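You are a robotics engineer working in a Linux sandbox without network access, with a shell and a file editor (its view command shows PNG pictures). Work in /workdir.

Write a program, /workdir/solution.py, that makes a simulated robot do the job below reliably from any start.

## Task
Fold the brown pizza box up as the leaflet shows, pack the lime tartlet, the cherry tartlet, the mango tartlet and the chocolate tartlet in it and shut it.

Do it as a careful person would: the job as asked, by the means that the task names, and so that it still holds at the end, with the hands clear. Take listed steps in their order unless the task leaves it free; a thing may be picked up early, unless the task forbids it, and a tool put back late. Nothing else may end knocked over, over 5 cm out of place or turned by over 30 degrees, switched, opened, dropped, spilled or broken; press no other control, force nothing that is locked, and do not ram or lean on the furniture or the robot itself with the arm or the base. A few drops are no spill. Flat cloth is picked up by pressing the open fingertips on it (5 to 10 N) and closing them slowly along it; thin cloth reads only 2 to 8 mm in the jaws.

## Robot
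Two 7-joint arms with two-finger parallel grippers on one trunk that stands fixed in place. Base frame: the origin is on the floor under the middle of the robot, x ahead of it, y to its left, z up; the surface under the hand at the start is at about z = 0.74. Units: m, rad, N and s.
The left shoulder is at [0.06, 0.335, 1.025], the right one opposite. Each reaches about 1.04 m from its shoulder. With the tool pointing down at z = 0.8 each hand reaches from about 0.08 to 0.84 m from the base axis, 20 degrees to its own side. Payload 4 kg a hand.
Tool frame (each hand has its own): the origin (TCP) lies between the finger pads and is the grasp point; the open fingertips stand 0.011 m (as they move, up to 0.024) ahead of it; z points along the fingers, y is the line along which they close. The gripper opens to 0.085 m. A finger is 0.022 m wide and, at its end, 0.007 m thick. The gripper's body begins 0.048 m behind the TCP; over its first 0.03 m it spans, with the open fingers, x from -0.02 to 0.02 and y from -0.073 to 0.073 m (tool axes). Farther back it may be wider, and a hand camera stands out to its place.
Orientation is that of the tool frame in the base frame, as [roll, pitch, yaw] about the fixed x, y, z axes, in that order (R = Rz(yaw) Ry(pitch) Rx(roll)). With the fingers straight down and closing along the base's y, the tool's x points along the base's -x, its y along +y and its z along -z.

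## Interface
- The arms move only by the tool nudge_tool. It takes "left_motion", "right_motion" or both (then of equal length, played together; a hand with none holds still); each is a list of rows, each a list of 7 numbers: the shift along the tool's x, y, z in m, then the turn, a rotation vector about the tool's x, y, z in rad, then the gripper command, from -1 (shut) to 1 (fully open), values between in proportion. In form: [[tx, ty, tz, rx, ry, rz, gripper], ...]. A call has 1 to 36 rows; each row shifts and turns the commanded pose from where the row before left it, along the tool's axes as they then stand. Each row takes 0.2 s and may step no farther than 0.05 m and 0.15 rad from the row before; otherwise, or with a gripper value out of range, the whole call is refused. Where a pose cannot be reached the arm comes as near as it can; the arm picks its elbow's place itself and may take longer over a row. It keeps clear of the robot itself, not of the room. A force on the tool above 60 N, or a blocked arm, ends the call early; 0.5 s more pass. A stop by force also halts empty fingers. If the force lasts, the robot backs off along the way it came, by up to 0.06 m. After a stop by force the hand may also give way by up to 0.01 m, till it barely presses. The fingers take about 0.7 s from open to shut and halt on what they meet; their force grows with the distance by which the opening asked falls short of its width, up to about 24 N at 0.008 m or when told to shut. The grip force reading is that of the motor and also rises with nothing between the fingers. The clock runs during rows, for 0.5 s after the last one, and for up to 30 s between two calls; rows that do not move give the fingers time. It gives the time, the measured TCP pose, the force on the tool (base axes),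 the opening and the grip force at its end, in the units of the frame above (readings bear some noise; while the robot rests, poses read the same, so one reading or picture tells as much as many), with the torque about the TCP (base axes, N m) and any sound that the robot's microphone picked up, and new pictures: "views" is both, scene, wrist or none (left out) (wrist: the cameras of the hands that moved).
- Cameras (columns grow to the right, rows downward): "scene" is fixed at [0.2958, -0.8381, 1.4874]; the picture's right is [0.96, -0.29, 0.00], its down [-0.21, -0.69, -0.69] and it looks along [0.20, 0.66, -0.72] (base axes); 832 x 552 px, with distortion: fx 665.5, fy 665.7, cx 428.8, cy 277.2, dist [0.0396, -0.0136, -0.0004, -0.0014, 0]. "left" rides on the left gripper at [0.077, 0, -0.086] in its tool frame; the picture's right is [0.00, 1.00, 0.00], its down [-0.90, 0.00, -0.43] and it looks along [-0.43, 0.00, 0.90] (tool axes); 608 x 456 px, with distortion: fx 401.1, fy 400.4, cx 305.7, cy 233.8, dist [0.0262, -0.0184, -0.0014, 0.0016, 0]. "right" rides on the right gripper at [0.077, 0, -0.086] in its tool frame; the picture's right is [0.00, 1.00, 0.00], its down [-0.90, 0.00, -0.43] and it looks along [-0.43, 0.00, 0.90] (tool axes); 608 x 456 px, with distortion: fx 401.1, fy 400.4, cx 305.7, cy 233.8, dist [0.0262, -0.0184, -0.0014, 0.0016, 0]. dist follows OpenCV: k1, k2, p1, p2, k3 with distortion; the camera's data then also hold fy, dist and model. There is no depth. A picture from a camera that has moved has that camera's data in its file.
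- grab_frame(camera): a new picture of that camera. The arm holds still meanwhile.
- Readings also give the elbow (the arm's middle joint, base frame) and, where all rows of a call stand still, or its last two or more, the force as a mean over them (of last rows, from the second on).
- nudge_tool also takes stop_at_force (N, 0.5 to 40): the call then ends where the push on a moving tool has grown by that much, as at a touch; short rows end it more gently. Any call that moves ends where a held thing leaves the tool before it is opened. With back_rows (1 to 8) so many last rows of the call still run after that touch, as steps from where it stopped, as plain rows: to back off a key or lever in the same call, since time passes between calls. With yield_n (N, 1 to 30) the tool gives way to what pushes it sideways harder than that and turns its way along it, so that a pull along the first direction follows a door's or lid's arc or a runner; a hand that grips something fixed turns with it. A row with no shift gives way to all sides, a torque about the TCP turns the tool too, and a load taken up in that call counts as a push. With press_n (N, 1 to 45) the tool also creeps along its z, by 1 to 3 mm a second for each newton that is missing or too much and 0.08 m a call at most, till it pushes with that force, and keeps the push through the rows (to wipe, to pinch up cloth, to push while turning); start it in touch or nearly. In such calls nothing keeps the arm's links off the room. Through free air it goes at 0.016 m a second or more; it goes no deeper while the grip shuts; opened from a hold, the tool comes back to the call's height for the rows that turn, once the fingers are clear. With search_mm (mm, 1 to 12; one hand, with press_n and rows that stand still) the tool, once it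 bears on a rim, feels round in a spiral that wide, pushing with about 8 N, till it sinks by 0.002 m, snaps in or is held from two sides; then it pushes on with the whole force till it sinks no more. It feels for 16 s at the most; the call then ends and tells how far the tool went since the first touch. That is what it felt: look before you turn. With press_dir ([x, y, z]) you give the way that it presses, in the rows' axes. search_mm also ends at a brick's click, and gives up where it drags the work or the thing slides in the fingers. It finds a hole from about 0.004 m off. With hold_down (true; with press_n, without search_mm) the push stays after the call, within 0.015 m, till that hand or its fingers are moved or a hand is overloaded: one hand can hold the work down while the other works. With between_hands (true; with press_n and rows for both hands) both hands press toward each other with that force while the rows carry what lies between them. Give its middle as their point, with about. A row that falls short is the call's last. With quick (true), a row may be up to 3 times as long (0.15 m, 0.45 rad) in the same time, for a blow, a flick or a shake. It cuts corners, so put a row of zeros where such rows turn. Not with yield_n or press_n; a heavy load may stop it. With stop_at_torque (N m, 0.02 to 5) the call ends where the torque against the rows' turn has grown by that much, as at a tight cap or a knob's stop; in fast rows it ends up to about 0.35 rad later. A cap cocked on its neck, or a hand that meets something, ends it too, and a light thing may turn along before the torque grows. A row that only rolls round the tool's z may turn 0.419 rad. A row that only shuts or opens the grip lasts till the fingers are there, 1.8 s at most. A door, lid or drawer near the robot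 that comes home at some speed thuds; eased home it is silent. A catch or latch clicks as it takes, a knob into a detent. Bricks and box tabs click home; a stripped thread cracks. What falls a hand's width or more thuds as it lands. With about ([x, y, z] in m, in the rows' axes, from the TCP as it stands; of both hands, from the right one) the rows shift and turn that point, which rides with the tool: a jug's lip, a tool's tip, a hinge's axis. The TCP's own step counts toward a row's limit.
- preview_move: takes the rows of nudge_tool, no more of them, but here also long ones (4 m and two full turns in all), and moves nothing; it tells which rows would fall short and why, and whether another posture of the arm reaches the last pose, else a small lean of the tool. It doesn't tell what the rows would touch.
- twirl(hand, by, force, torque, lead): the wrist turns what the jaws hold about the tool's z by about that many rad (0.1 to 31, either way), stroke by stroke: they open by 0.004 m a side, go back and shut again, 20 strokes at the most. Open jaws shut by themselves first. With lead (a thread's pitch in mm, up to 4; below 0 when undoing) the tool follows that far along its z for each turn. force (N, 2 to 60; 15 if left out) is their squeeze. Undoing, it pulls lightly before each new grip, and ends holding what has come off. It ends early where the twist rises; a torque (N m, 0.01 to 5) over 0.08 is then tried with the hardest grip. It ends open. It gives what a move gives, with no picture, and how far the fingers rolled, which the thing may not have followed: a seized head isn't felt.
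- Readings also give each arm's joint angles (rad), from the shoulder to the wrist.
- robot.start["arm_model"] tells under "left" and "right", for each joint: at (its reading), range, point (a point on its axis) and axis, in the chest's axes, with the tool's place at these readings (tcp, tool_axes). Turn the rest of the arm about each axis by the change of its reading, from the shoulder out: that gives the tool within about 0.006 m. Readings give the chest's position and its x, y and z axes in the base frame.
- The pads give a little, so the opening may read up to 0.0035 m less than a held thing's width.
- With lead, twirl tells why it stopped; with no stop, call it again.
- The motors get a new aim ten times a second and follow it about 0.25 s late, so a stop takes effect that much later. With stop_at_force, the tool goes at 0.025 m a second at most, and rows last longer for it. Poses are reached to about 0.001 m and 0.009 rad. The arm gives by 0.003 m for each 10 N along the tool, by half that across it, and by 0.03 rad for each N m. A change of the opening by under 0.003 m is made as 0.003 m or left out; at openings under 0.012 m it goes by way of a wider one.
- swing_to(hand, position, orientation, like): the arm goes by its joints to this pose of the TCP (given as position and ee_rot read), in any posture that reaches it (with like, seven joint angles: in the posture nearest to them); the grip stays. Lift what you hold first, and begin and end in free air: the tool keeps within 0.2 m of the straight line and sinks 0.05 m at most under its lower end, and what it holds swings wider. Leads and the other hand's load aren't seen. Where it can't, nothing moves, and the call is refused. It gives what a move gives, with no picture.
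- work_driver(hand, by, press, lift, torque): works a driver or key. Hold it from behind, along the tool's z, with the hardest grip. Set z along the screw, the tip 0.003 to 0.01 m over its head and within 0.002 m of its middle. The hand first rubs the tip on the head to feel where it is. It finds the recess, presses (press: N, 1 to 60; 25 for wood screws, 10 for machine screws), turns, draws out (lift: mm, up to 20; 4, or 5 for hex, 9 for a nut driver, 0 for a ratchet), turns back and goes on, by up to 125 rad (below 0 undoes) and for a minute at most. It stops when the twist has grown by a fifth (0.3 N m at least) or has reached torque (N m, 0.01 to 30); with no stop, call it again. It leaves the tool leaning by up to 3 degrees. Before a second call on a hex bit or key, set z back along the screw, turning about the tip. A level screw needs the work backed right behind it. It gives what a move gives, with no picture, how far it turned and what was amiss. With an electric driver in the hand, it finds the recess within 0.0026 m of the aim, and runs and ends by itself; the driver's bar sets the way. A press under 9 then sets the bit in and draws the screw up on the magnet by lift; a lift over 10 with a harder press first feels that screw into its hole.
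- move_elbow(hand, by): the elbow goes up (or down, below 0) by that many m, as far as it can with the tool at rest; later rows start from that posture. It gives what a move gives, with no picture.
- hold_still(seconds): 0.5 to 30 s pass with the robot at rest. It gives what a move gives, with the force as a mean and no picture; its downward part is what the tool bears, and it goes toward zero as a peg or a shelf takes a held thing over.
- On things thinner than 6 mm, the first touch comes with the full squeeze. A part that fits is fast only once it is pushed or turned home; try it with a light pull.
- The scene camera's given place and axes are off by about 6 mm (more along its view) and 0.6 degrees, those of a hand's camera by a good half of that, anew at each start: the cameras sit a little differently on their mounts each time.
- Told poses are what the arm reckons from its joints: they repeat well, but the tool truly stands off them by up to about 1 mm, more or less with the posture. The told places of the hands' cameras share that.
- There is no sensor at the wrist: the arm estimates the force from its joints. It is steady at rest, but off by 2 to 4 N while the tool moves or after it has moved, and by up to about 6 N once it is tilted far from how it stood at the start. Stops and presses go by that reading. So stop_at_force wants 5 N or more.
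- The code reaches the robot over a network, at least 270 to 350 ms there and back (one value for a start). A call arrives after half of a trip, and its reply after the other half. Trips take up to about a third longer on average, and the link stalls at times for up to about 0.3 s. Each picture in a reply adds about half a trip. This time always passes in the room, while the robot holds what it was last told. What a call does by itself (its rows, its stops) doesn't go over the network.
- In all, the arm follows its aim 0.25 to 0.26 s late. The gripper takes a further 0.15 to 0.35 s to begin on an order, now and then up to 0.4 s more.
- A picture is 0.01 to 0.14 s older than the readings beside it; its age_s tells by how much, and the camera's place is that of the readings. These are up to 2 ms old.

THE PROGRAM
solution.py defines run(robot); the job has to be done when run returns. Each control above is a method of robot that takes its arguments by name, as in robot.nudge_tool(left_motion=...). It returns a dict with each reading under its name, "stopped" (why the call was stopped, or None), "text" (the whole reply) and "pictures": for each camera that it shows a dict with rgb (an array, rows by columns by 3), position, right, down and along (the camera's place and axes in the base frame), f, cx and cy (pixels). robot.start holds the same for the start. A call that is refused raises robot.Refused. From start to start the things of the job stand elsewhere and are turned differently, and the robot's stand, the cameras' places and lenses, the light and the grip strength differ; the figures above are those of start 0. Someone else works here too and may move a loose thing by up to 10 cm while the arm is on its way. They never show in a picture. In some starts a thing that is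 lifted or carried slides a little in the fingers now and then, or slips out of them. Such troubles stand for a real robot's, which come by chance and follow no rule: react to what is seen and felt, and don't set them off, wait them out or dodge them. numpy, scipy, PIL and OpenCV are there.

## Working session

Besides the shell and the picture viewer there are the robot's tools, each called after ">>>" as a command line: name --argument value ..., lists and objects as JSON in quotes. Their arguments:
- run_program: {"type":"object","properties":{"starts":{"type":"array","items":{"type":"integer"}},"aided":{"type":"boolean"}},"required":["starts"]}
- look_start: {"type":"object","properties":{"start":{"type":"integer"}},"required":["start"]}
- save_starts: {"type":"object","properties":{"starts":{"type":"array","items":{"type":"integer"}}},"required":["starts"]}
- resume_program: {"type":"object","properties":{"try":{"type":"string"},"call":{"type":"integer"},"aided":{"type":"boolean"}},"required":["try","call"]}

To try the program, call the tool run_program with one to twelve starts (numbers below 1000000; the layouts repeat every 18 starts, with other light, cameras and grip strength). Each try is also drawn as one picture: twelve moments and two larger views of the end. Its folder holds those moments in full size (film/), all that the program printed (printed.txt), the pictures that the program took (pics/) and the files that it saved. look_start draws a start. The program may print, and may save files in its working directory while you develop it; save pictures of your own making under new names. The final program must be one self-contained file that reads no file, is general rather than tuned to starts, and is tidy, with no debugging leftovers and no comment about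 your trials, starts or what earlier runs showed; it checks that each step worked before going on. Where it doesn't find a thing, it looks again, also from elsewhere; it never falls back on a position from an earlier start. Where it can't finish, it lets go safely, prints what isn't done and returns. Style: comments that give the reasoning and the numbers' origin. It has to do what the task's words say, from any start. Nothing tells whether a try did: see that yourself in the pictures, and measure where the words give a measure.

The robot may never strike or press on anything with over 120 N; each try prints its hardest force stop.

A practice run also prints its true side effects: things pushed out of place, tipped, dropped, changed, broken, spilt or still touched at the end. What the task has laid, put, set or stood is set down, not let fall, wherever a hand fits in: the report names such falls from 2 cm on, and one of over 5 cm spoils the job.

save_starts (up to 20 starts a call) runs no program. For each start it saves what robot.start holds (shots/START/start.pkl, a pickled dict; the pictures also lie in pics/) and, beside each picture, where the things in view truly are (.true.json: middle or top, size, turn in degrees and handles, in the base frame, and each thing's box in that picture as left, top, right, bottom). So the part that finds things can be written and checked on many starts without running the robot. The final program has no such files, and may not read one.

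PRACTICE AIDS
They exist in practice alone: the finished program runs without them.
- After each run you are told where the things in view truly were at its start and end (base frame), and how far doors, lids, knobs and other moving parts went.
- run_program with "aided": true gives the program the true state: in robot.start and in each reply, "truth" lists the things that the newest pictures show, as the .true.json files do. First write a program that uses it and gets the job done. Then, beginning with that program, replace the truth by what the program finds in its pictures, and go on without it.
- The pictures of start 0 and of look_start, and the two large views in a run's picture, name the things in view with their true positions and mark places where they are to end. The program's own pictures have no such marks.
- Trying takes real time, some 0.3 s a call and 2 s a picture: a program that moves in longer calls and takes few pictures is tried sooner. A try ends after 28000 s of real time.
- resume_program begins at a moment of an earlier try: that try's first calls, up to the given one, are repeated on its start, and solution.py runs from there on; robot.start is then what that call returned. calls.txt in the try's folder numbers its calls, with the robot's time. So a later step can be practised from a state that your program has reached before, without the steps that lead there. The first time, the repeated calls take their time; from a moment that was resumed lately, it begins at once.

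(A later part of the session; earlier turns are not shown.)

>>> run_program --starts '[241,247,250,216,252,253,254,255]'

```text
start 241: the program ran to its end; ended at 836 s after 220 calls; force stops 0; side effects: none; picture: runs/103_start241/film.png
truly, at the start (base frame, m): brown pizza box middle [0.612, -0.091, 0.741], turned -18.0 degrees; lime tartlet middle [0.529, 0.313, 0.755], turned -98.0 degrees; brown pizza box inside top [0.612, -0.089, 0.743], turned -18.0 degrees; cherry tartlet middle [0.615, -0.412, 0.755], turned 63.0 degrees; mango tartlet middle [0.789, 0.321, 0.755], turned -4.0 degrees; chocolate tartlet middle [0.737, -0.52, 0.755], turned -149.0 degrees; brown pizza box inner wall middle [0.559, -0.25, 0.741], turned to 0.0 degrees (shut 90.0, open 0.0); brown pizza box left front ear middle [0.467, -0.17, 0.741], turned to 0.0 degrees (shut 90.0, open 0.0); brown pizza box wall top middle [0.567, -0.227, 0.741], turned to 0.0 degrees (shut 90.0, open 0.0); brown pizza box front wall middle [0.575, -0.203, 0.741], turned to -0.0 degrees (shut 90.0, open 0.0); brown pizza box left back ear middle [0.541, 0.056, 0.741], turned to 0.0 degrees (shut 90.0, open 0.0); brown pizza box left lid wing middle [0.586, 0.164, 0.741], turned to 0.0 degrees (shut 90.0, open 0.0); brown pizza box left side middle [0.504, -0.056, 0.741], turned to 0.0 degrees (shut 90.0, open 0.0); brown pizza box right front ear middle [0.681, -0.241, 0.741], turned to 0.0 degrees (shut 90.0, open 0.0); brown pizza box back wall middle [0.649, 0.021, 0.741], turned to -0.0 degrees (shut 90.0, open 0.0); brown pizza box lid middle [0.684, 0.129, 0.741], turned to 0.0 degrees (shut 90.0, open 0.0)
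truly, at the end (base frame, m): brown pizza box middle [0.571, -0.089, 0.741], turned 2.0 degrees; brown pizza box inside top [0.571, -0.087, 0.743], turned 2.0 degrees; brown pizza box wall top middle [0.574, -0.182, 0.785], turned to 90.0 degrees (shut 90.0, open 0.0); brown pizza box front wall middle [0.574, -0.186, 0.763], turned to 89.3 degrees (shut 90.0, open 0.0); brown pizza box lid flap middle [0.574, -0.174, 0.765], turned to 85.8 degrees (shut 90.0, open 0.0); brown pizza box inner wall middle [0.574, -0.179, 0.763], turned to 89.1 degrees (shut 90.0, open 0.0); brown pizza box lid middle [0.571, -0.082, 0.783], turned to 93.7 degrees (shut 90.0, open 0.0); brown pizza box left lid wing middle [0.486, -0.087, 0.766], turned to 94.9 degrees (shut 90.0, open 0.0); brown pizza box right lid wing middle [0.657, -0.082, 0.766], turned to 94.0 degrees (shut 90.0, open 0.0); brown pizza box left side middle [0.48, -0.092, 0.763], turned to 89.6 degrees (shut 90.0, open 0.0); brown pizza box right side middle [0.663, -0.086, 0.763], turned to 89.3 degrees (shut 90.0, open 0.0); brown pizza box back wall middle [0.569, 0.009, 0.763], turned to 87.1 degrees (shut 90.0, open 0.0); box leaflet middle [0.921, -0.121, 0.873], turned -96.0 degrees
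truly, parts that move: brown pizza box inner wall turns from 90 (shut) to 0 (open) degrees: 0 at the start, 0 to 103.8 on the way, 89.1 at the end; brown pizza box left front ear turns from 90 (shut) to 0 (open) degrees: 0 at the start, -27.7 to 148.5 on the way, 89.5 at the end; brown pizza box wall top turns from 90 (shut) to 0 (open) degrees: 0 at the start, 0 to 97.6 on the way, 90 at the end; brown pizza box front wall turns from 90 (shut) to 0 (open) degrees: -0 at the start, -0.1 to 91.8 on the way, 89.3 at the end; brown pizza box left back ear turns from 90 (shut) to 0 (open) degrees: 0 at the start, -27.6 to 150.9 on the way, 89.3 at the end; brown pizza box left lid wing turns from 90 (shut) to 0 (open) degrees: 0 at the start, 0 to 158.9 on the way, 94.9 at the end; brown pizza box left side turns from 90 (shut) to 0 (open) degrees: 0 at the start, 0 to 145.9 on the way, 89.6 at the end; brown pizza box right front ear turns from 90 (shut) to 0 (open) degrees: 0 at the start, -27.9 to 144.5 on the way, 89.5 at the end
[208] packed lime[36.6 39.3] cherry[ 36.7 -35.3] chocolate[-37.3 -33.8] mango[-35.4  37.7]
[220] finished

start 247: the program ran to its end; ended at 793 s after 208 calls; force stops 0; side effects: none; picture: runs/103_start247/film.png
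truly, at the start (base frame, m): brown pizza box middle [0.594, 0.038, 0.741], turned 21.0 degrees; lime tartlet middle [0.524, 0.456, 0.755], turned 36.0 degrees; brown pizza box inside top [0.593, 0.039, 0.743], turned 21.0 degrees; cherry tartlet middle [0.521, -0.352, 0.755], turned 170.0 degrees; mango tartlet middle [0.764, 0.333, 0.755], turned -83.0 degrees; chocolate tartlet middle [0.637, -0.342, 0.755], turned -146.0 degrees; brown pizza box lid middle [0.51, 0.253, 0.741], turned to 0.0 degrees (shut 90.0, open 0.0); brown pizza box lid flap middle [0.471, 0.354, 0.741], turned to 0.0 degrees (shut 90.0, open 0.0); brown pizza box left lid wing middle [0.412, 0.218, 0.741], turned to 0.0 degrees (shut 90.0, open 0.0); brown pizza box right lid wing middle [0.606, 0.293, 0.741], turned to 0.0 degrees (shut 90.0, open 0.0); brown pizza box back wall middle [0.551, 0.148, 0.741], turned to -0.0 degrees (shut 90.0, open 0.0); brown pizza box left back ear middle [0.446, 0.106, 0.741], turned to 0.0 degrees (shut 90.0, open 0.0); brown pizza box left front ear middle [0.532, -0.116, 0.741], turned to 0.0 degrees (shut 90.0, open 0.0); brown pizza box right back ear middle [0.656, 0.188, 0.741], turned to 0.0 degrees (shut 90.0, open 0.0); brown pizza box inner wall middle [0.654, -0.119, 0.741], turned to 0.0 degrees (shut 90.0, open 0.0); brown pizza box wall top middle [0.646, -0.096, 0.741], turned to 0.0 degrees (shut 90.0, open 0.0)
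truly, at the end (base frame, m): brown pizza box middle [0.552, -0.073, 0.741], turned 1.0 degrees; brown pizza box inside top [0.552, -0.071, 0.743], turned 1.0 degrees; brown pizza box wall top middle [0.553, -0.166, 0.784], turned to 90.9 degrees (shut 90.0, open 0.0); brown pizza box front wall middle [0.553, -0.169, 0.763], turned to 89.3 degrees (shut 90.0, open 0.0); brown pizza box lid flap middle [0.553, -0.158, 0.765], turned to 85.9 degrees (shut 90.0, open 0.0); brown pizza box inner wall middle [0.553, -0.162, 0.763], turned to 88.1 degrees (shut 90.0, open 0.0); brown pizza box lid middle [0.552, -0.066, 0.783], turned to 93.6 degrees (shut 90.0, open 0.0); brown pizza box left lid wing middle [0.466, -0.069, 0.767], turned to 93.2 degrees (shut 90.0, open 0.0); brown pizza box right lid wing middle [0.638, -0.067, 0.767], turned to 94.8 degrees (shut 90.0, open 0.0); brown pizza box left side middle [0.461, -0.073, 0.763], turned to 89.2 degrees (shut 90.0, open 0.0); brown pizza box right side middle [0.644, -0.072, 0.763], turned to 89.7 degrees (shut 90.0, open 0.0); brown pizza box back wall middle [0.551, 0.025, 0.763], turned to 87.1 degrees (shut 90.0, open 0.0); box leaflet middle [0.874, 0.047, 0.873], turned -83.0 degrees
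truly, parts that move: brown pizza box lid turns from 90 (shut) to 0 (open) degrees: 0 at the start, -1.1 to 93.6 on the way, 93.6 at the end; brown pizza box lid flap turns from 90 (shut) to 0 (open) degrees: 0 at the start, 0 to 115.4 on the way, 85.9 at the end; brown pizza box left lid wing turns from 90 (shut) to 0 (open) degrees: 0 at the start, 0 to 156.1 on the way, 93.2 at the end; brown pizza box right lid wing turns from 90 (shut) to 0 (open) degrees: 0 at the start, 0 to 159 on the way, 94.8 at the end; brown pizza box back wall turns from 90 (shut) to 0 (open) degrees: -0 at the start, -0.2 to 90.6 on the way, 87.1 at the end; brown pizza box left back ear turns from 90 (shut) to 0 (open) degrees: 0 at the start, -29.6 to 143.6 on the way, 89.3 at the end; brown pizza box left front ear turns from 90 (shut) to 0 (open) degrees: 0 at the start, -29.6 to 147.7 on the way, 89.5 at the end; brown pizza box right back ear turns from 90 (shut) to 0 (open) degrees: 0 at the start, -27.9 to 148.7 on the way, 89.3 at the end
[196] packed lime[30.8 41.7] cherry[ 33.1 -32.4] chocolate[-38.3 -33.8] mango[-39.5  41.5]
[208] finished

start 250: the program ran to its end; ended at 886 s after 243 calls; force stops 0; side effects: none; picture: runs/103_start250/film.png
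truly, at the start (base frame, m): brown pizza box middle [0.542, -0.037, 0.741], turned -16.0 degrees; lime tartlet middle [0.396, 0.157, 0.755], turned -148.0 degrees; brown pizza box inside top [0.543, -0.035, 0.743], turned -16.0 degrees; cherry tartlet middle [0.442, -0.383, 0.755], turned 96.0 degrees; mango tartlet middle [0.639, 0.377, 0.755], turned -12.0 degrees; chocolate tartlet middle [0.523, -0.318, 0.755], turned -8.0 degrees; brown pizza box inner wall middle [0.496, -0.198, 0.741], turned to 0.0 degrees (shut 90.0, open 0.0); brown pizza box wall top middle [0.503, -0.175, 0.741], turned to 0.0 degrees (shut 90.0, open 0.0); brown pizza box front wall middle [0.51, -0.151, 0.741], turned to -0.0 degrees (shut 90.0, open 0.0); brown pizza box right front ear middle [0.618, -0.184, 0.741], turned to 0.0 degrees (shut 90.0, open 0.0); brown pizza box left front ear middle [0.401, -0.122, 0.741], turned to 0.0 degrees (shut 90.0, open 0.0); brown pizza box right side middle [0.651, -0.068, 0.741], turned to 0.0 degrees (shut 90.0, open 0.0); brown pizza box left back ear middle [0.466, 0.107, 0.741], turned to 0.0 degrees (shut 90.0, open 0.0); brown pizza box left side middle [0.434, -0.006, 0.741], turned to 0.0 degrees (shut 90.0, open 0.0); brown pizza box left lid wing middle [0.507, 0.217, 0.741], turned to 0.0 degrees (shut 90.0, open 0.0); brown pizza box back wall middle [0.575, 0.077, 0.741], turned to -0.0 degrees (shut 90.0, open 0.0)
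truly, at the end (base frame, m): brown pizza box middle [0.542, -0.075, 0.741], turned 1.0 degrees; brown pizza box inside top [0.542, -0.073, 0.743], turned 1.0 degrees; brown pizza box wall top middle [0.543, -0.168, 0.785], turned to 89.4 degrees (shut 90.0, open 0.0); brown pizza box front wall middle [0.543, -0.171, 0.763], turned to 89.3 degrees (shut 90.0, open 0.0); brown pizza box lid flap middle [0.543, -0.16, 0.764], turned to 85.7 degrees (shut 90.0, open 0.0); brown pizza box lid middle [0.542, -0.067, 0.783], turned to 93.9 degrees (shut 90.0, open 0.0); brown pizza box right lid wing middle [0.628, -0.069, 0.766], turned to 94.8 degrees (shut 90.0, open 0.0); brown pizza box left lid wing middle [0.456, -0.071, 0.766], turned to 93.9 degrees (shut 90.0, open 0.0); brown pizza box right side middle [0.634, -0.074, 0.763], turned to 89.5 degrees (shut 90.0, open 0.0); brown pizza box left side middle [0.451, -0.075, 0.763], turned to 89.3 degrees (shut 90.0, open 0.0); brown pizza box back wall middle [0.541, 0.023, 0.763], turned to 87.2 degrees (shut 90.0, open 0.0); box leaflet middle [0.871, -0.027, 0.873], turned -81.0 degrees
truly, parts that move: brown pizza box inner wall turns from 90 (shut) to 0 (open) degrees: 0 at the start, 0 to 106.2 on the way, 89.6 at the end; brown pizza box wall top turns from 90 (shut) to 0 (open) degrees: 0 at the start, 0 to 97.7 on the way, 89.4 at the end; brown pizza box front wall turns from 90 (shut) to 0 (open) degrees: -0 at the start, -0.1 to 91.9 on the way, 89.3 at the end; brown pizza box right front ear turns from 90 (shut) to 0 (open) degrees: 0 at the start, -27.9 to 147.9 on the way, 89.5 at the end; brown pizza box left front ear turns from 90 (shut) to 0 (open) degrees: 0 at the start, -27.9 to 146.1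 on the way, 89.5 at the end; brown pizza box right side turns from 90 (shut) to 0 (open) degrees: 0 at the start, 0 to 146.5 on the way, 89.5 at the end; brown pizza box left back ear turns from 90 (shut) to 0 (open) degrees: 0 at the start, -27.9 to 144.2 on the way, 89.3 at the end; brown pizza box left side turns from 90 (shut) to 0 (open) degrees: 0 at the start, 0 to 146.5 on the way, 89.3 at the end
[118]   trouble: the finger slipped off the edge
[205]   trouble: the mango tartlet was not where it had been
[231] packed lime[37.3 39.4] mango[-33.6  38.2] chocolate[-37.6 -34.2] cherry[ 35.3 -34.1]
[243] finished

start 216: the program ran to its end; ended at 866 s after 228 calls; force stops 0; side effects: none; picture: runs/103_start216/film.png
truly, at the start (base frame, m): brown pizza box middle [0.473, -0.071, 0.741], turned 163.0 degrees; lime tartlet middle [0.546, 0.23, 0.755], turned 13.0 degrees; brown pizza box inside top [0.473, -0.073, 0.743], turned 163.0 degrees; cherry tartlet middle [0.511, -0.522, 0.755], turned -168.0 degrees; mango tartlet middle [0.749, 0.186, 0.755], turned -150.0 degrees; chocolate tartlet middle [0.661, -0.372, 0.755], turned 172.0 degrees; brown pizza box left lid wing middle [0.506, -0.325, 0.741], turned to 0.0 degrees (shut 90.0, open 0.0); brown pizza box lid flap middle [0.376, -0.397, 0.741], turned to 0.0 degrees (shut 90.0, open 0.0); brown pizza box lid middle [0.407, -0.293, 0.741], turned to 0.0 degrees (shut 90.0, open 0.0); brown pizza box inner wall middle [0.521, 0.089, 0.741], turned to 0.0 degrees (shut 90.0, open 0.0); brown pizza box wall top middle [0.514, 0.066, 0.741], turned to 0.0 degrees (shut 90.0, open 0.0); brown pizza box front wall middle [0.507, 0.042, 0.741], turned to -0.0 degrees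 (shut 90.0, open 0.0); brown pizza box left back ear middle [0.548, -0.216, 0.741], turned to 0.0 degrees (shut 90.0, open 0.0); brown pizza box right front ear middle [0.399, 0.076, 0.741], turned to 0.0 degrees (shut 90.0, open 0.0); brown pizza box back wall middle [0.439, -0.185, 0.741], turned to -0.0 degrees (shut 90.0, open 0.0); brown pizza box left front ear middle [0.616, 0.012, 0.741], turned to -0.0 degrees (shut 90.0, open 0.0)
truly, at the end (base frame, m): brown pizza box middle [0.504, 0.07, 0.741], turned -180.0 degrees; brown pizza box inside top [0.504, 0.068, 0.743], turned -180.0 degrees; brown pizza box wall top middle [0.504, 0.163, 0.784], turned to 90.8 degrees (shut 90.0, open 0.0); brown pizza box front wall middle [0.504, 0.167, 0.763], turned to 89.3 degrees (shut 90.0, open 0.0); brown pizza box inner wall middle [0.504, 0.159, 0.763], turned to 88.2 degrees (shut 90.0, open 0.0); brown pizza box lid flap middle [0.504, 0.155, 0.764], turned to 86.1 degrees (shut 90.0, open 0.0); brown pizza box lid middle [0.504, 0.063, 0.783], turned to 93.5 degrees (shut 90.0, open 0.0); brown pizza box right lid wing middle [0.419, 0.066, 0.766], turned to 95.7 degrees (shut 90.0, open 0.0); brown pizza box left lid wing middle [0.59, 0.066, 0.766], turned to 94.7 degrees (shut 90.0, open 0.0); brown pizza box right side middle [0.412, 0.07, 0.763], turned to 89.3 degrees (shut 90.0, open 0.0); brown pizza box left side middle [0.596, 0.07, 0.763], turned to 89.3 degrees (shut 90.0, open 0.0); brown pizza box back wall middle [0.504, -0.028, 0.763], turned to 87.5 degrees (shut 90.0, open 0.0); box leaflet middle [0.872, -0.102, 0.873], turned -85.0 degrees
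truly, parts that move: brown pizza box left lid wing turns from 90 (shut) to 0 (open) degrees: 0 at the start, 0 to 159 on the way, 94.7 at the end; brown pizza box lid flap turns from 90 (shut) to 0 (open) degrees: 0 at the start, 0 to 116 on the way, 86.1 at the end; brown pizza box lid turns from 90 (shut) to 0 (open) degrees: 0 at the start, -1.2 to 93.5 on the way, 93.5 at the end; brown pizza box inner wall turns from 90 (shut) to 0 (open) degrees: 0 at the start, 0 to 103.1 on the way, 88.2 at the end; brown pizza box wall top turns from 90 (shut) to 0 (open) degrees: 0 at the start, 0 to 97.8 on the way, 90.8 at the end; brown pizza box front wall turns from 90 (shut) to 0 (open) degrees: -0 at the start, -0.1 to 91.9 on the way, 89.3 at the end; brown pizza box left back ear turns from 90 (shut) to 0 (open) degrees: 0 at the start, -28.3 to 145 on the way, 85.3 at the end; brown pizza box right front ear turns from 90 (shut) to 0 (open) degrees: 0 at the start, -27.9 to 150.1 on the way, 89.5 at the end
[107]   trouble: the finger slipped off the edge
[216] packed lime[ 36.5 -35.3] cherry[37.7 40.7] chocolate[-31.1  42.1] mango[-35.3 -34.1]
[228] finished

start 252: the program ran to its end; ended at 833 s after 220 calls; force stops 0; side effects: none; picture: runs/103_start252/film.png
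truly, at the start (base frame, m): brown pizza box middle [0.473, -0.071, 0.741], turned 163.0 degrees; lime tartlet middle [0.546, 0.23, 0.755], turned 13.0 degrees; brown pizza box inside top [0.473, -0.073, 0.743], turned 163.0 degrees; cherry tartlet middle [0.511, -0.523, 0.755], turned -168.0 degrees; mango tartlet middle [0.749, 0.186, 0.755], turned -150.0 degrees; chocolate tartlet middle [0.661, -0.372, 0.755], turned 172.0 degrees; brown pizza box left lid wing middle [0.505, -0.325, 0.741], turned to 0.0 degrees (shut 90.0, open 0.0); brown pizza box inner wall middle [0.521, 0.089, 0.741], turned to 0.0 degrees (shut 90.0, open 0.0); brown pizza box wall top middle [0.514, 0.066, 0.741], turned to 0.0 degrees (shut 90.0, open 0.0); brown pizza box front wall middle [0.507, 0.042, 0.741], turned to -0.0 degrees (shut 90.0, open 0.0); brown pizza box right front ear middle [0.399, 0.076, 0.741], turned to 0.0 degrees (shut 90.0, open 0.0); brown pizza box left back ear middle [0.548, -0.216, 0.741], turned to 0.0 degrees (shut 90.0, open 0.0); brown pizza box lid flap middle [0.376, -0.397, 0.741], turned to 0.0 degrees (shut 90.0, open 0.0); brown pizza box lid middle [0.407, -0.293, 0.741], turned to 0.0 degrees (shut 90.0, open 0.0); brown pizza box left front ear middle [0.616, 0.012, 0.741], turned to -0.0 degrees (shut 90.0, open 0.0); brown pizza box back wall middle [0.439, -0.185, 0.741], turned to -0.0 degrees (shut 90.0, open 0.0)
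truly, at the end (base frame, m): brown pizza box middle [0.501, 0.075, 0.741], turned -179.0 degrees; brown pizza box inside top [0.501, 0.073, 0.743], turned -179.0 degrees; brown pizza box wall top middle [0.499, 0.168, 0.784], turned to 91.0 degrees (shut 90.0, open 0.0); brown pizza box front wall middle [0.499, 0.172, 0.763], turned to 89.3 degrees (shut 90.0, open 0.0); brown pizza box inner wall middle [0.499, 0.165, 0.763], turned to 88.0 degrees (shut 90.0, open 0.0); brown pizza box lid flap middle [0.499, 0.16, 0.764], turned to 85.6 degrees (shut 90.0, open 0.0); brown pizza box lid middle [0.501, 0.068, 0.783], turned to 94.0 degrees (shut 90.0, open 0.0); brown pizza box left lid wing middle [0.586, 0.072, 0.766], turned to 94.2 degrees (shut 90.0, open 0.0); brown pizza box right lid wing middle [0.415, 0.069, 0.766], turned to 94.9 degrees (shut 90.0, open 0.0); brown pizza box left side middle [0.592, 0.076, 0.763], turned to 89.7 degrees (shut 90.0, open 0.0); brown pizza box right side middle [0.409, 0.073, 0.763], turned to 89.3 degrees (shut 90.0, open 0.0); brown pizza box back wall middle [0.502, -0.023, 0.763], turned to 87.2 degrees (shut 90.0, open 0.0); box leaflet middle [0.872, -0.102, 0.873], turned -85.0 degrees
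truly, parts that move: brown pizza box left lid wing turns from 90 (shut) to 0 (open) degrees: 0 at the start, 0 to 158.1 on the way, 94.2 at the end; brown pizza box inner wall turns from 90 (shut) to 0 (open) degrees: 0 at the start, 0 to 105.9 on the way, 88 at the end; brown pizza box wall top turns from 90 (shut) to 0 (open) degrees: 0 at the start, 0 to 97.7 on the way, 91 at the end; brown pizza box front wall turns from 90 (shut) to 0 (open) degrees: -0 at the start, -0 to 91.9 on the way, 89.3 at the end; brown pizza box right front ear turns from 90 (shut) to 0 (open) degrees: 0 at the start, -27.9 to 149 on the way, 89.5 at the end; brown pizza box left back ear turns from 90 (shut) to 0 (open) degrees: 0 at the start, -30.4 to 146.1 on the way, 89.3 at the end; brown pizza box lid flap turns from 90 (shut) to 0 (open) degrees: 0 at the start, 0 to 113.1 on the way, 85.6 at the end; brown pizza box lid turns from 90 (shut) to 0 (open) degrees: 0 at the start, -1.2 to 94 on the way, 94 at the end
[208] packed lime[ 35.6 -33.2] cherry[32.4 39.6] chocolate[-37.6  41.1] mango[-37.4 -33. ]
[220] finished

start 253: the program ran to its end; ended at 851 s after 223 calls; force stops 0; side effects: none; picture: runs/103_start253/film.png
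truly, at the start (base frame, m): brown pizza box middle [0.507, -0.097, 0.741], turned 6.0 degrees; lime tartlet middle [0.431, 0.328, 0.755], turned 153.0 degrees; brown pizza box inside top [0.507, -0.095, 0.743], turned 6.0 degrees; cherry tartlet middle [0.34, -0.35, 0.755], turned 63.0 degrees; mango tartlet middle [0.617, 0.35, 0.755], turned -73.0 degrees; chocolate tartlet middle [0.653, -0.421, 0.755], turned 80.0 degrees; brown pizza box lid middle [0.483, 0.133, 0.741], turned to 0.0 degrees (shut 90.0, open 0.0); brown pizza box right lid wing middle [0.586, 0.147, 0.741], turned to 0.0 degrees (shut 90.0, open 0.0); brown pizza box lid flap middle [0.472, 0.241, 0.741], turned to 0.0 degrees (shut 90.0, open 0.0); brown pizza box back wall middle [0.495, 0.021, 0.741], turned to -0.0 degrees (shut 90.0, open 0.0); brown pizza box left lid wing middle [0.38, 0.125, 0.741], turned to 0.0 degrees (shut 90.0, open 0.0); brown pizza box wall top middle [0.522, -0.239, 0.741], turned to 0.0 degrees (shut 90.0, open 0.0); brown pizza box front wall middle [0.52, -0.215, 0.741], turned to -0.0 degrees (shut 90.0, open 0.0); brown pizza box right back ear middle [0.607, 0.032, 0.741], turned to 0.0 degrees (shut 90.0, open 0.0); brown pizza box inner wall middle [0.525, -0.264, 0.741], turned to 0.0 degrees (shut 90.0, open 0.0); brown pizza box left front ear middle [0.407, -0.228, 0.741], turned to -0.0 degrees (shut 90.0, open 0.0)
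truly, at the end (base frame, m): brown pizza box middle [0.503, -0.094, 0.741], turned 1.0 degrees; brown pizza box inside top [0.503, -0.092, 0.743], turned 1.0 degrees; brown pizza box wall top middle [0.504, -0.187, 0.785], turned to 90.6 degrees (shut 90.0, open 0.0); brown pizza box front wall middle [0.504, -0.19, 0.763], turned to 89.3 degrees (shut 90.0, open 0.0); brown pizza box inner wall middle [0.504, -0.183, 0.763], turned to 88.4 degrees (shut 90.0, open 0.0); brown pizza box lid flap middle [0.504, -0.179, 0.763], turned to 85.4 degrees (shut 90.0, open 0.0); brown pizza box lid middle [0.503, -0.087, 0.782], turned to 94.2 degrees (shut 90.0, open 0.0); brown pizza box left lid wing middle [0.417, -0.09, 0.766], turned to 95.3 degrees (shut 90.0, open 0.0); brown pizza box right lid wing middle [0.589, -0.088, 0.766], turned to 93.7 degrees (shut 90.0, open 0.0); brown pizza box left side middle [0.411, -0.095, 0.763], turned to 89.4 degrees (shut 90.0, open 0.0); brown pizza box right side middle [0.594, -0.093, 0.763], turned to 89.4 degrees (shut 90.0, open 0.0); brown pizza box back wall middle [0.502, 0.004, 0.763], turned to 87.2 degrees (shut 90.0, open 0.0); box leaflet middle [0.819, -0.1, 0.873], turned -81.0 degrees
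truly, parts that move: brown pizza box lid turns from 90 (shut) to 0 (open) degrees: 0 at the start, -1.3 to 94.2 on the way, 94.2 at the end; brown pizza box right lid wing turns from 90 (shut) to 0 (open) degrees: 0 at the start, 0 to 157.8 on the way, 93.7 at the end; brown pizza box lid flap turns from 90 (shut) to 0 (open) degrees: 0 at the start, 0 to 116.1 on the way, 85.4 at the end; brown pizza box back wall turns from 90 (shut) to 0 (open) degrees: -0 at the start, -0.2 to 90.7 on the way, 87.2 at the end; brown pizza box left lid wing turns from 90 (shut) to 0 (open) degrees: 0 at the start, 0 to 159.8 on the way, 95.3 at the end; brown pizza box wall top turns from 90 (shut) to 0 (open) degrees: 0 at the start, 0 to 97.8 on the way, 90.6 at the end; brown pizza box front wall turns from 90 (shut) to 0 (open) degrees: -0 at the start, -0.1 to 92.6 on the way, 89.3 at the end; brown pizza box right back ear turns from 90 (shut) to 0 (open) degrees: 0 at the start, -30.4 to 143.4 on the way, 85.2 at the end
[93]   trouble: the finger slipped off the edge
[103]   trouble: the finger slipped off the edge
[211] packed lime[36.7 38.9] mango[-35.  38.] chocolate[-36.1 -34.3] cherry[ 34.7 -35.4]
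[223] finished

start 254: the program ran to its end; ended at 805 s after 217 calls; force stops 0; side effects: none; picture: runs/103_start254/film.png
truly, at the start (base frame, m): brown pizza box middle [0.502, -0.019, 0.741], turned 11.0 degrees; lime tartlet middle [0.543, 0.441, 0.755], turned -115.0 degrees; brown pizza box inside top [0.501, -0.017, 0.743], turned 11.0 degrees; cherry tartlet middle [0.395, -0.38, 0.755], turned -120.0 degrees; mango tartlet middle [0.636, 0.363, 0.755], turned 111.0 degrees; chocolate tartlet middle [0.67, -0.332, 0.755], turned 85.0 degrees; brown pizza box inner wall middle [0.533, -0.183, 0.741], turned to 0.0 degrees (shut 90.0, open 0.0); brown pizza box wall top middle [0.528, -0.159, 0.741], turned to 0.0 degrees (shut 90.0, open 0.0); brown pizza box front wall middle [0.524, -0.135, 0.741], turned to -0.0 degrees (shut 90.0, open 0.0); brown pizza box left front ear middle [0.413, -0.158, 0.741], turned to 0.0 degrees (shut 90.0, open 0.0); brown pizza box right front ear middle [0.635, -0.115, 0.741], turned to 0.0 degrees (shut 90.0, open 0.0); brown pizza box lid middle [0.458, 0.209, 0.741], turned to 0.0 degrees (shut 90.0, open 0.0); brown pizza box left side middle [0.39, -0.04, 0.741], turned to 0.0 degrees (shut 90.0, open 0.0); brown pizza box left lid wing middle [0.356, 0.192, 0.741], turned to 0.0 degrees (shut 90.0, open 0.0); brown pizza box back wall middle [0.479, 0.098, 0.741], turned to -0.0 degrees (shut 90.0, open 0.0); brown pizza box left back ear middle [0.369, 0.076, 0.741], turned to 0.0 degrees (shut 90.0, open 0.0)
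truly, at the end (base frame, m): brown pizza box middle [0.481, -0.072, 0.741], turned 0.0 degrees; brown pizza box inside top [0.481, -0.071, 0.743], turned 0.0 degrees; brown pizza box wall top middle [0.482, -0.166, 0.784], turned to 90.8 degrees (shut 90.0, open 0.0); brown pizza box front wall middle [0.482, -0.169, 0.763], turned to 89.3 degrees (shut 90.0, open 0.0); brown pizza box lid flap middle [0.482, -0.158, 0.764], turned to 85.8 degrees (shut 90.0, open 0.0); brown pizza box inner wall middle [0.482, -0.162, 0.763], turned to 88.2 degrees (shut 90.0, open 0.0); brown pizza box lid middle [0.481, -0.065, 0.783], turned to 93.8 degrees (shut 90.0, open 0.0); brown pizza box right lid wing middle [0.567, -0.068, 0.766], turned to 94.1 degrees (shut 90.0, open 0.0); brown pizza box left lid wing middle [0.395, -0.068, 0.766], turned to 93.9 degrees (shut 90.0, open 0.0); brown pizza box right side middle [0.573, -0.072, 0.763], turned to 89.4 degrees (shut 90.0, open 0.0); brown pizza box left side middle [0.389, -0.073, 0.763], turned to 89.3 degrees (shut 90.0, open 0.0); brown pizza box back wall middle [0.481, 0.025, 0.763], turned to 87.1 degrees (shut 90.0, open 0.0); box leaflet middle [0.808, 0.075, 0.873], turned -76.0 degrees
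truly, parts that move: brown pizza box inner wall turns from 90 (shut) to 0 (open) degrees: 0 at the start, 0 to 106.2 on the way, 88.2 at the end; brown pizza box wall top turns from 90 (shut) to 0 (open) degrees: 0 at the start, 0 to 97.7 on the way, 90.8 at the end; brown pizza box front wall turns from 90 (shut) to 0 (open) degrees: -0 at the start, -0 to 92.1 on the way, 89.3 at the end; brown pizza box left front ear turns from 90 (shut) to 0 (open) degrees: 0 at the start, -27.9 to 149 on the way, 89.5 at the end; brown pizza box right front ear turns from 90 (shut) to 0 (open) degrees: 0 at the start, -27.9 to 148.5 on the way, 89.5 at the end; brown pizza box lid turns from 90 (shut) to 0 (open) degrees: 0 at the start, -1.2 to 93.8 on the way, 93.8 at the end; brown pizza box left side turns from 90 (shut) to 0 (open) degrees: 0 at the start, 0 to 146.4 on the way, 89.3 at the end; brown pizza box left lid wing turns from 90 (shut) to 0 (open) degrees: 0 at the start, 0 to 157.3 on the way, 93.9 at the end
[154]   trouble: a move ended early (stopped in row 17 (left hand): the held thing left the tool; the commanded pose is now the measured one)
[205] packed lime[35.2 40.9] mango[-36.8  40.6] cherry[ 37.1 -33.5] chocolate[-36.2 -33.3]
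[217] finished

start 255: the program ran to its end; ended at 875 s after 236 calls; force stops 0; side effects: none; picture: runs/103_start255/film.png
truly, at the start (base frame, m): brown pizza box middle [0.575, -0.197, 0.741], turned -5.0 degrees; lime tartlet middle [0.761, 0.269, 0.755], turned -99.0 degrees; brown pizza box inside top [0.575, -0.195, 0.743], turned -5.0 degrees; cherry tartlet middle [0.64, -0.5, 0.755], turned -70.0 degrees; mango tartlet middle [0.596, 0.292, 0.755], turned 106.0 degrees; chocolate tartlet middle [0.786, -0.383, 0.755], turned -86.0 degrees; brown pizza box left lid wing middle [0.493, 0.046, 0.741], turned to 0.0 degrees (shut 90.0, open 0.0); brown pizza box left back ear middle [0.473, -0.069, 0.741], turned to 0.0 degrees (shut 90.0, open 0.0); brown pizza box lid middle [0.596, 0.034, 0.741], turned to 0.0 degrees (shut 90.0, open 0.0); brown pizza box lid flap middle [0.607, 0.142, 0.741], turned to 0.0 degrees (shut 90.0, open 0.0); brown pizza box back wall middle [0.586, -0.079, 0.741], turned to -0.0 degrees (shut 90.0, open 0.0); brown pizza box left front ear middle [0.451, -0.306, 0.741], turned to -0.0 degrees (shut 90.0, open 0.0); brown pizza box left side middle [0.462, -0.186, 0.741], turned to 0.0 degrees (shut 90.0, open 0.0); brown pizza box right lid wing middle [0.7, 0.027, 0.741], turned to 0.0 degrees (shut 90.0, open 0.0); brown pizza box front wall middle [0.563, -0.314, 0.741], turned to -0.0 degrees (shut 90.0, open 0.0); brown pizza box wall top middle [0.561, -0.339, 0.741], turned to 0.0 degrees (shut 90.0, open 0.0)
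truly, at the end (base frame, m): brown pizza box middle [0.57, -0.107, 0.741], turned 0.0 degrees; lime tartlet middle [0.465, 0.197, 0.755], turned -14.0 degrees; brown pizza box inside top [0.57, -0.105, 0.743], turned 0.0 degrees; cherry tartlet middle [0.64, -0.5, 0.755], turned -70.0 degrees; mango tartlet middle [0.604, 0.306, 0.755], turned 105.0 degrees; chocolate tartlet middle [0.786, -0.383, 0.755], turned -86.0 degrees; brown pizza box lid flap middle [0.568, 0.104, 0.943], turned to 65.8 degrees (shut 90.0, open 0.0); brown pizza box wall top middle [0.57, -0.2, 0.785], turned to 89.4 degrees (shut 90.0, open 0.0); brown pizza box lid middle [0.568, 0.068, 0.85], turned to 15.6 degrees (shut 90.0, open 0.0); brown pizza box front wall middle [0.57, -0.204, 0.763], turned to 89.3 degrees (shut 90.0, open 0.0); brown pizza box right lid wing middle [0.654, 0.056, 0.861], turned to 94.0 degrees (shut 90.0, open 0.0); brown pizza box left lid wing middle [0.483, 0.054, 0.861], turned to 93.9 degrees (shut 90.0, open 0.0); brown pizza box inner wall middle [0.57, -0.196, 0.763], turned to 89.6 degrees (shut 90.0, open 0.0); brown pizza box right side middle [0.661, -0.106, 0.763], turned to 89.7 degrees (shut 90.0, open 0.0); brown pizza box left side middle [0.478, -0.107, 0.763], turned to 89.6 degrees (shut 90.0, open 0.0); brown pizza box back wall middle [0.569, 0.006, 0.756], turned to 43.8 degrees (shut 90.0, open 0.0)
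truly, parts that move: brown pizza box left lid wing turns from 90 (shut) to 0 (open) degrees: 0 at the start, 0 to 157.1 on the way, 93.9 at the end; brown pizza box left back ear turns from 90 (shut) to 0 (open) degrees: 0 at the start, -26.7 to 146.6 on the way, 85.6 at the end; brown pizza box lid turns from 90 (shut) to 0 (open) degrees: 0 at the start, -1.2 to 34.1 on the way, 15.6 at the end; brown pizza box lid flap turns from 90 (shut) to 0 (open) degrees: 0 at the start, 0 to 113.8 on the way, 65.8 at the end; brown pizza box back wall turns from 90 (shut) to 0 (open) degrees: -0 at the start, -0.1 to 90.6 on the way, 43.8 at the end; brown pizza box left front ear turns from 90 (shut) to 0 (open) degrees: -0 at the start, -26.7 to 145.1 on the way, 89.5 at the end; brown pizza box left side turns from 90 (shut) to 0 (open) degrees: 0 at the start, 0 to 145.6 on the way, 89.6 at the end; brown pizza box right lid wing turns from 90 (shut) to 0 (open) degrees: 0 at the start, 0 to 157.7 on the way, 94 at the end
[166]   trouble: a move ended early (stopped in row 18 (left hand): the held thing left the tool; the commanded pose is now the measured one)
[176]   trouble: not in sight: the lime tartlet
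[186]   trouble: not in sight: the lime tartlet
[196]   trouble: not in sight: the lime tartlet
[206]   trouble: not in sight: the lime tartlet
[216]   trouble: not in sight: the lime tartlet
[226]   trouble: not in sight: the lime tartlet
[236]   trouble: not in sight: the lime tartlet
[236] FAILED 13 pack the tartlets
```

```bash
cd /workdir; sed -n '/STEP 13/,$p' runs/103_start255/log.txt | cut -c1-220 | head -40; ls runs/103_start255/pics | tail -95 | head -30 | tr '\n' ' '
```

```text
[156] STEP 13 pack the tartlets
[157] 606s pick<pack_one:884 l[568.1  99.4 318.1] F[-1.1  0.   0.1] r[ 430.3 -430.   261. ] F[-0.8  0.4  0.1]
[158] 611s shoot<pick:766 l[763.1 269.3  66.4] F[-1.1  0.6  0.3] g85.1/0.0 r[ 430.5 -429.8  261. ] F[ 0.7 -0.7  1.7]
[159] 614s pick<pack_one:900 l[762.6 264.9  54.9] F[-1.2  0.1  0.1] g69.9/0.1 r[ 430.5 -429.8  261. ] F[ 0.7 -0.6  1.7]
[160] 617s pick<pack_one:902 l[761.1 264.6  11.5] F[-0.3  0.   1.1] g69.9/0.1 r[ 430.5 -429.8  261. ] F[ 0.7 -0.7  1.7]
[161] 619s pick<pack_one:904 l[762.5 265.    7.7] F[-0.1 -0.1  0.5] g50.7/7.7 r[ 430.4 -429.8  261. ] F[ 0.7 -0.7  1.7]
[162] 620s jaws<pick:234 l[762.6 265.    7.7] F[-0.3  0.   0.3] g50.7/7.3 r[ 430.4 -429.8  261. ] F[ 0.7 -0.7  1.8]
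[163] 624s carry<pack_one:928 l[455.  194.5  54.6] F[-0.9 -0.9  1.1] g47.7/0.1 r[ 430.4 -429.7  261. ] F[ 0.2 -1.1  0.7] stopped in row 18 (left hand): the held thing left the tool; the commanded pose is now the measured
[164] 626s let_go<carry:957 l[454.2 194.4  58. ] F[-0.9 -0.7  1.4] g63.6/0.1 r[ 430.5 -429.8  261. ] F[ 0.2 -1.   0.7]
[165] 628s jaws<let_go:234 l[454.2 194.3  58. ] F[-0.9 -0.7  1.4] g63.6/0.0 r[ 430.5 -429.8  261. ] F[ 0.2 -1.   0.7]
[166] 630s let_go<carry:958 l[453.9 194.5 123.4] F[-0.4 -0.5  1.1] g63.6/0.0 r[ 430.5 -429.8  260.9] F[ 0.4 -1.3  0.4]
[166]   trouble: a move ended early (stopped in row 18 (left hand): the held thing left the tool; the commanded pose is now the measured one)
[167] 631s withdraw<attempt:260 l[452.7 194.9 130.5] F[-1.1 -0.7  1.3] g63.6/0.1 r[ 430.5 -429.8  261. ] F[ 0.3 -1.3  0.5]
[168] 635s shoot<shoot_box:766 l[568.2  99.9 320. ] F[-1.  -0.2  1.4] r[ 570.5 -236.6  239.4] F[ 0.7 -0.5  0.4]
[168]   refine 0.93 [ 569.5 -106.8    0.3] {'back': np.float64(42.5), 'lid': np.float64(17.6)}
[168]   LOOK box[ 569.5 -106.8    0.3] back=42.5/None lid=17.6/None bias1.2 | 
[169] 640s pick<pack_one:884 l[568.1  99.8 319.7] F[-0.7 -0.4  1.2] r[ 430.1 -431.   260.5] F[-1.1  0.2  0. ]
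[170] 645s shoot<pick:766 l[455.3 194.6  67.9] F[-1.  -0.4  0.9] g85.1/0.1 r[ 430.  -430.5  260.4] F[0.6 0.2 1.1]
[171] 648s pick<pack_one:895 l[455.4 194.9 258.7] F[-0.8 -0.7  0.7] g85.1/0.0 r[ 430.3 -430.2  260.4] F[ 1.  -0.5  1.1]
[172] 651s shoot<look_out:766 l[600.3 330.  349.9] F[-0.3  0.6  0.7] r[ 599.9 -329.2  349.8] F[0.1 0.5 1.4]
[173] 655s shoot<look_out:766 l[600.  150.  329.9] F[-1.3  0.8  0.6] r[ 599.3 -150.   329.8] F[1.  0.7 0.7]
[174] 658s shoot<look_out:766 l[439.6 420.8 329.9] F[-1.6  0.2  0. ] r[ 439.5 -420.8  330.6] F[ 0.8 -1.6  1. ]
[175] 662s shoot<look_out:766 l[440.2 149.7 329.8] F[-1.8  0.8 -0.4] r[ 440.1 -149.6  329.4] F[-0.6  0.2  0.7]
[176] 665s shoot<shoot_box:766 l[567.7  99.8 319.1] F[-0.5  0.4 -0.5] r[ 570.2 -237.2  239.4] F[-0.3 -1.   1. ]
[176]   trouble: not in sight: the lime tartlet
[177] 668s withdraw<attempt:260 l[567.6 100.1 319.3] F[-0.8  0.3 -0.6] r[ 570.1 -237.1  239.4] F[ 0.  -0.1  0.8]
[178] 670s shoot<shoot_box:766 l[568.1 100.  320.4] F[-0.5  1.  -0.8] r[ 570.6 -236.9  239.5] F[0.2 0.7 0.1]
[178]   refine 0.95 [ 569.4 -107.     0.3] {'back': np.float64(41.6), 'lid': np.float64(18.5)}
[178]   LOOK box[ 569.4 -107.     0.3] back=41.6/None lid=18.5/None bias1.2 | 
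[179] 675s pick<pack_one:884 l[568.1  99.9 320.3] F[-1.1  0.7 -0.2] r[ 430.  -430.3  260.3] F[-1.6 -0.2  2.1]
[180] 680s shoot<pick:766 l[455.6 195.8  67.3] F[-1.   0.3  1.1] g85.1/0.0 r[ 430.2 -430.1  260.1] F[-1.  -1.4  1.5]
[181] 684s pick<pack_one:895 l[455.9 196.4 258.3] F[-1.7  0.4  0.9] g85.1/0.1 r[ 430.2 -430.1  260.1] F[-0.6 -0.5  0.6]
[182] 687s shoot<look_out:766 l[600.3 330.1 349.7] F[-0.3  1.1 -1. ] r[ 599.6 -329.2  351.1] F[ 0.2 -0.8 -0.4]
[183] 690s shoot<look_out:766 l[600.  149.8 330.9] F[-1.6 -0.5 -0.2] r[ 599.8 -149.7  329.1] F[-0.3 -0.7  0.1]
[184] 694s shoot<look_out:766 l[439.5 420.4 330.7] F[-1.1  0.6  0.1] r[ 440.3 -420.8  330.2] F[-0.1 -0.7  0.1]
[185] 698s shoot<look_out:766 l[440.3 149.6 329.8] F[-0.7 -0.6 -0.3] r[ 440.3 -149.5  330.2] F[-0.1  0.1  0.4]
[186] 701s shoot<shoot_box:766 l[568.1 100.7 319.8] F[-1.   0.   0.1] r[ 570.8 -237.1  240. ] F[ 2.4 -0.4  1.7]
[186]   trouble: not in sight: the lime tartlet
[187] 704s withdraw<attempt:260 l[568.  100.8 319.6] F[-0.9  0.   0.1] r[ 571.  -236.9  240. ] F[1.3 0.1 1.4]
[188] 705s shoot<shoot_box:766 l[568.1 100.7 319.6] F[-0.8 -0.1  0.5] r[ 570.6 -236.9  240.3] F[ 1.5  0.9 -0.6]
248_right.png 249_left.json 249_left.png 249_right.json 249_right.png 250_left.json 250_left.png 250_right.json 250_right.png 251_left.json 251_left.png 251_right.json 251_right.png 252_left.json 252_left.png 252_right.json 252_right.png 254_left.json 254_left.png 254_right.json 254_right.png 256_left.json 256_left.png 259_left.json 259_left.png 259_right.json 259_right.png 260_left.json 260_left.png 260_right.json 
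```

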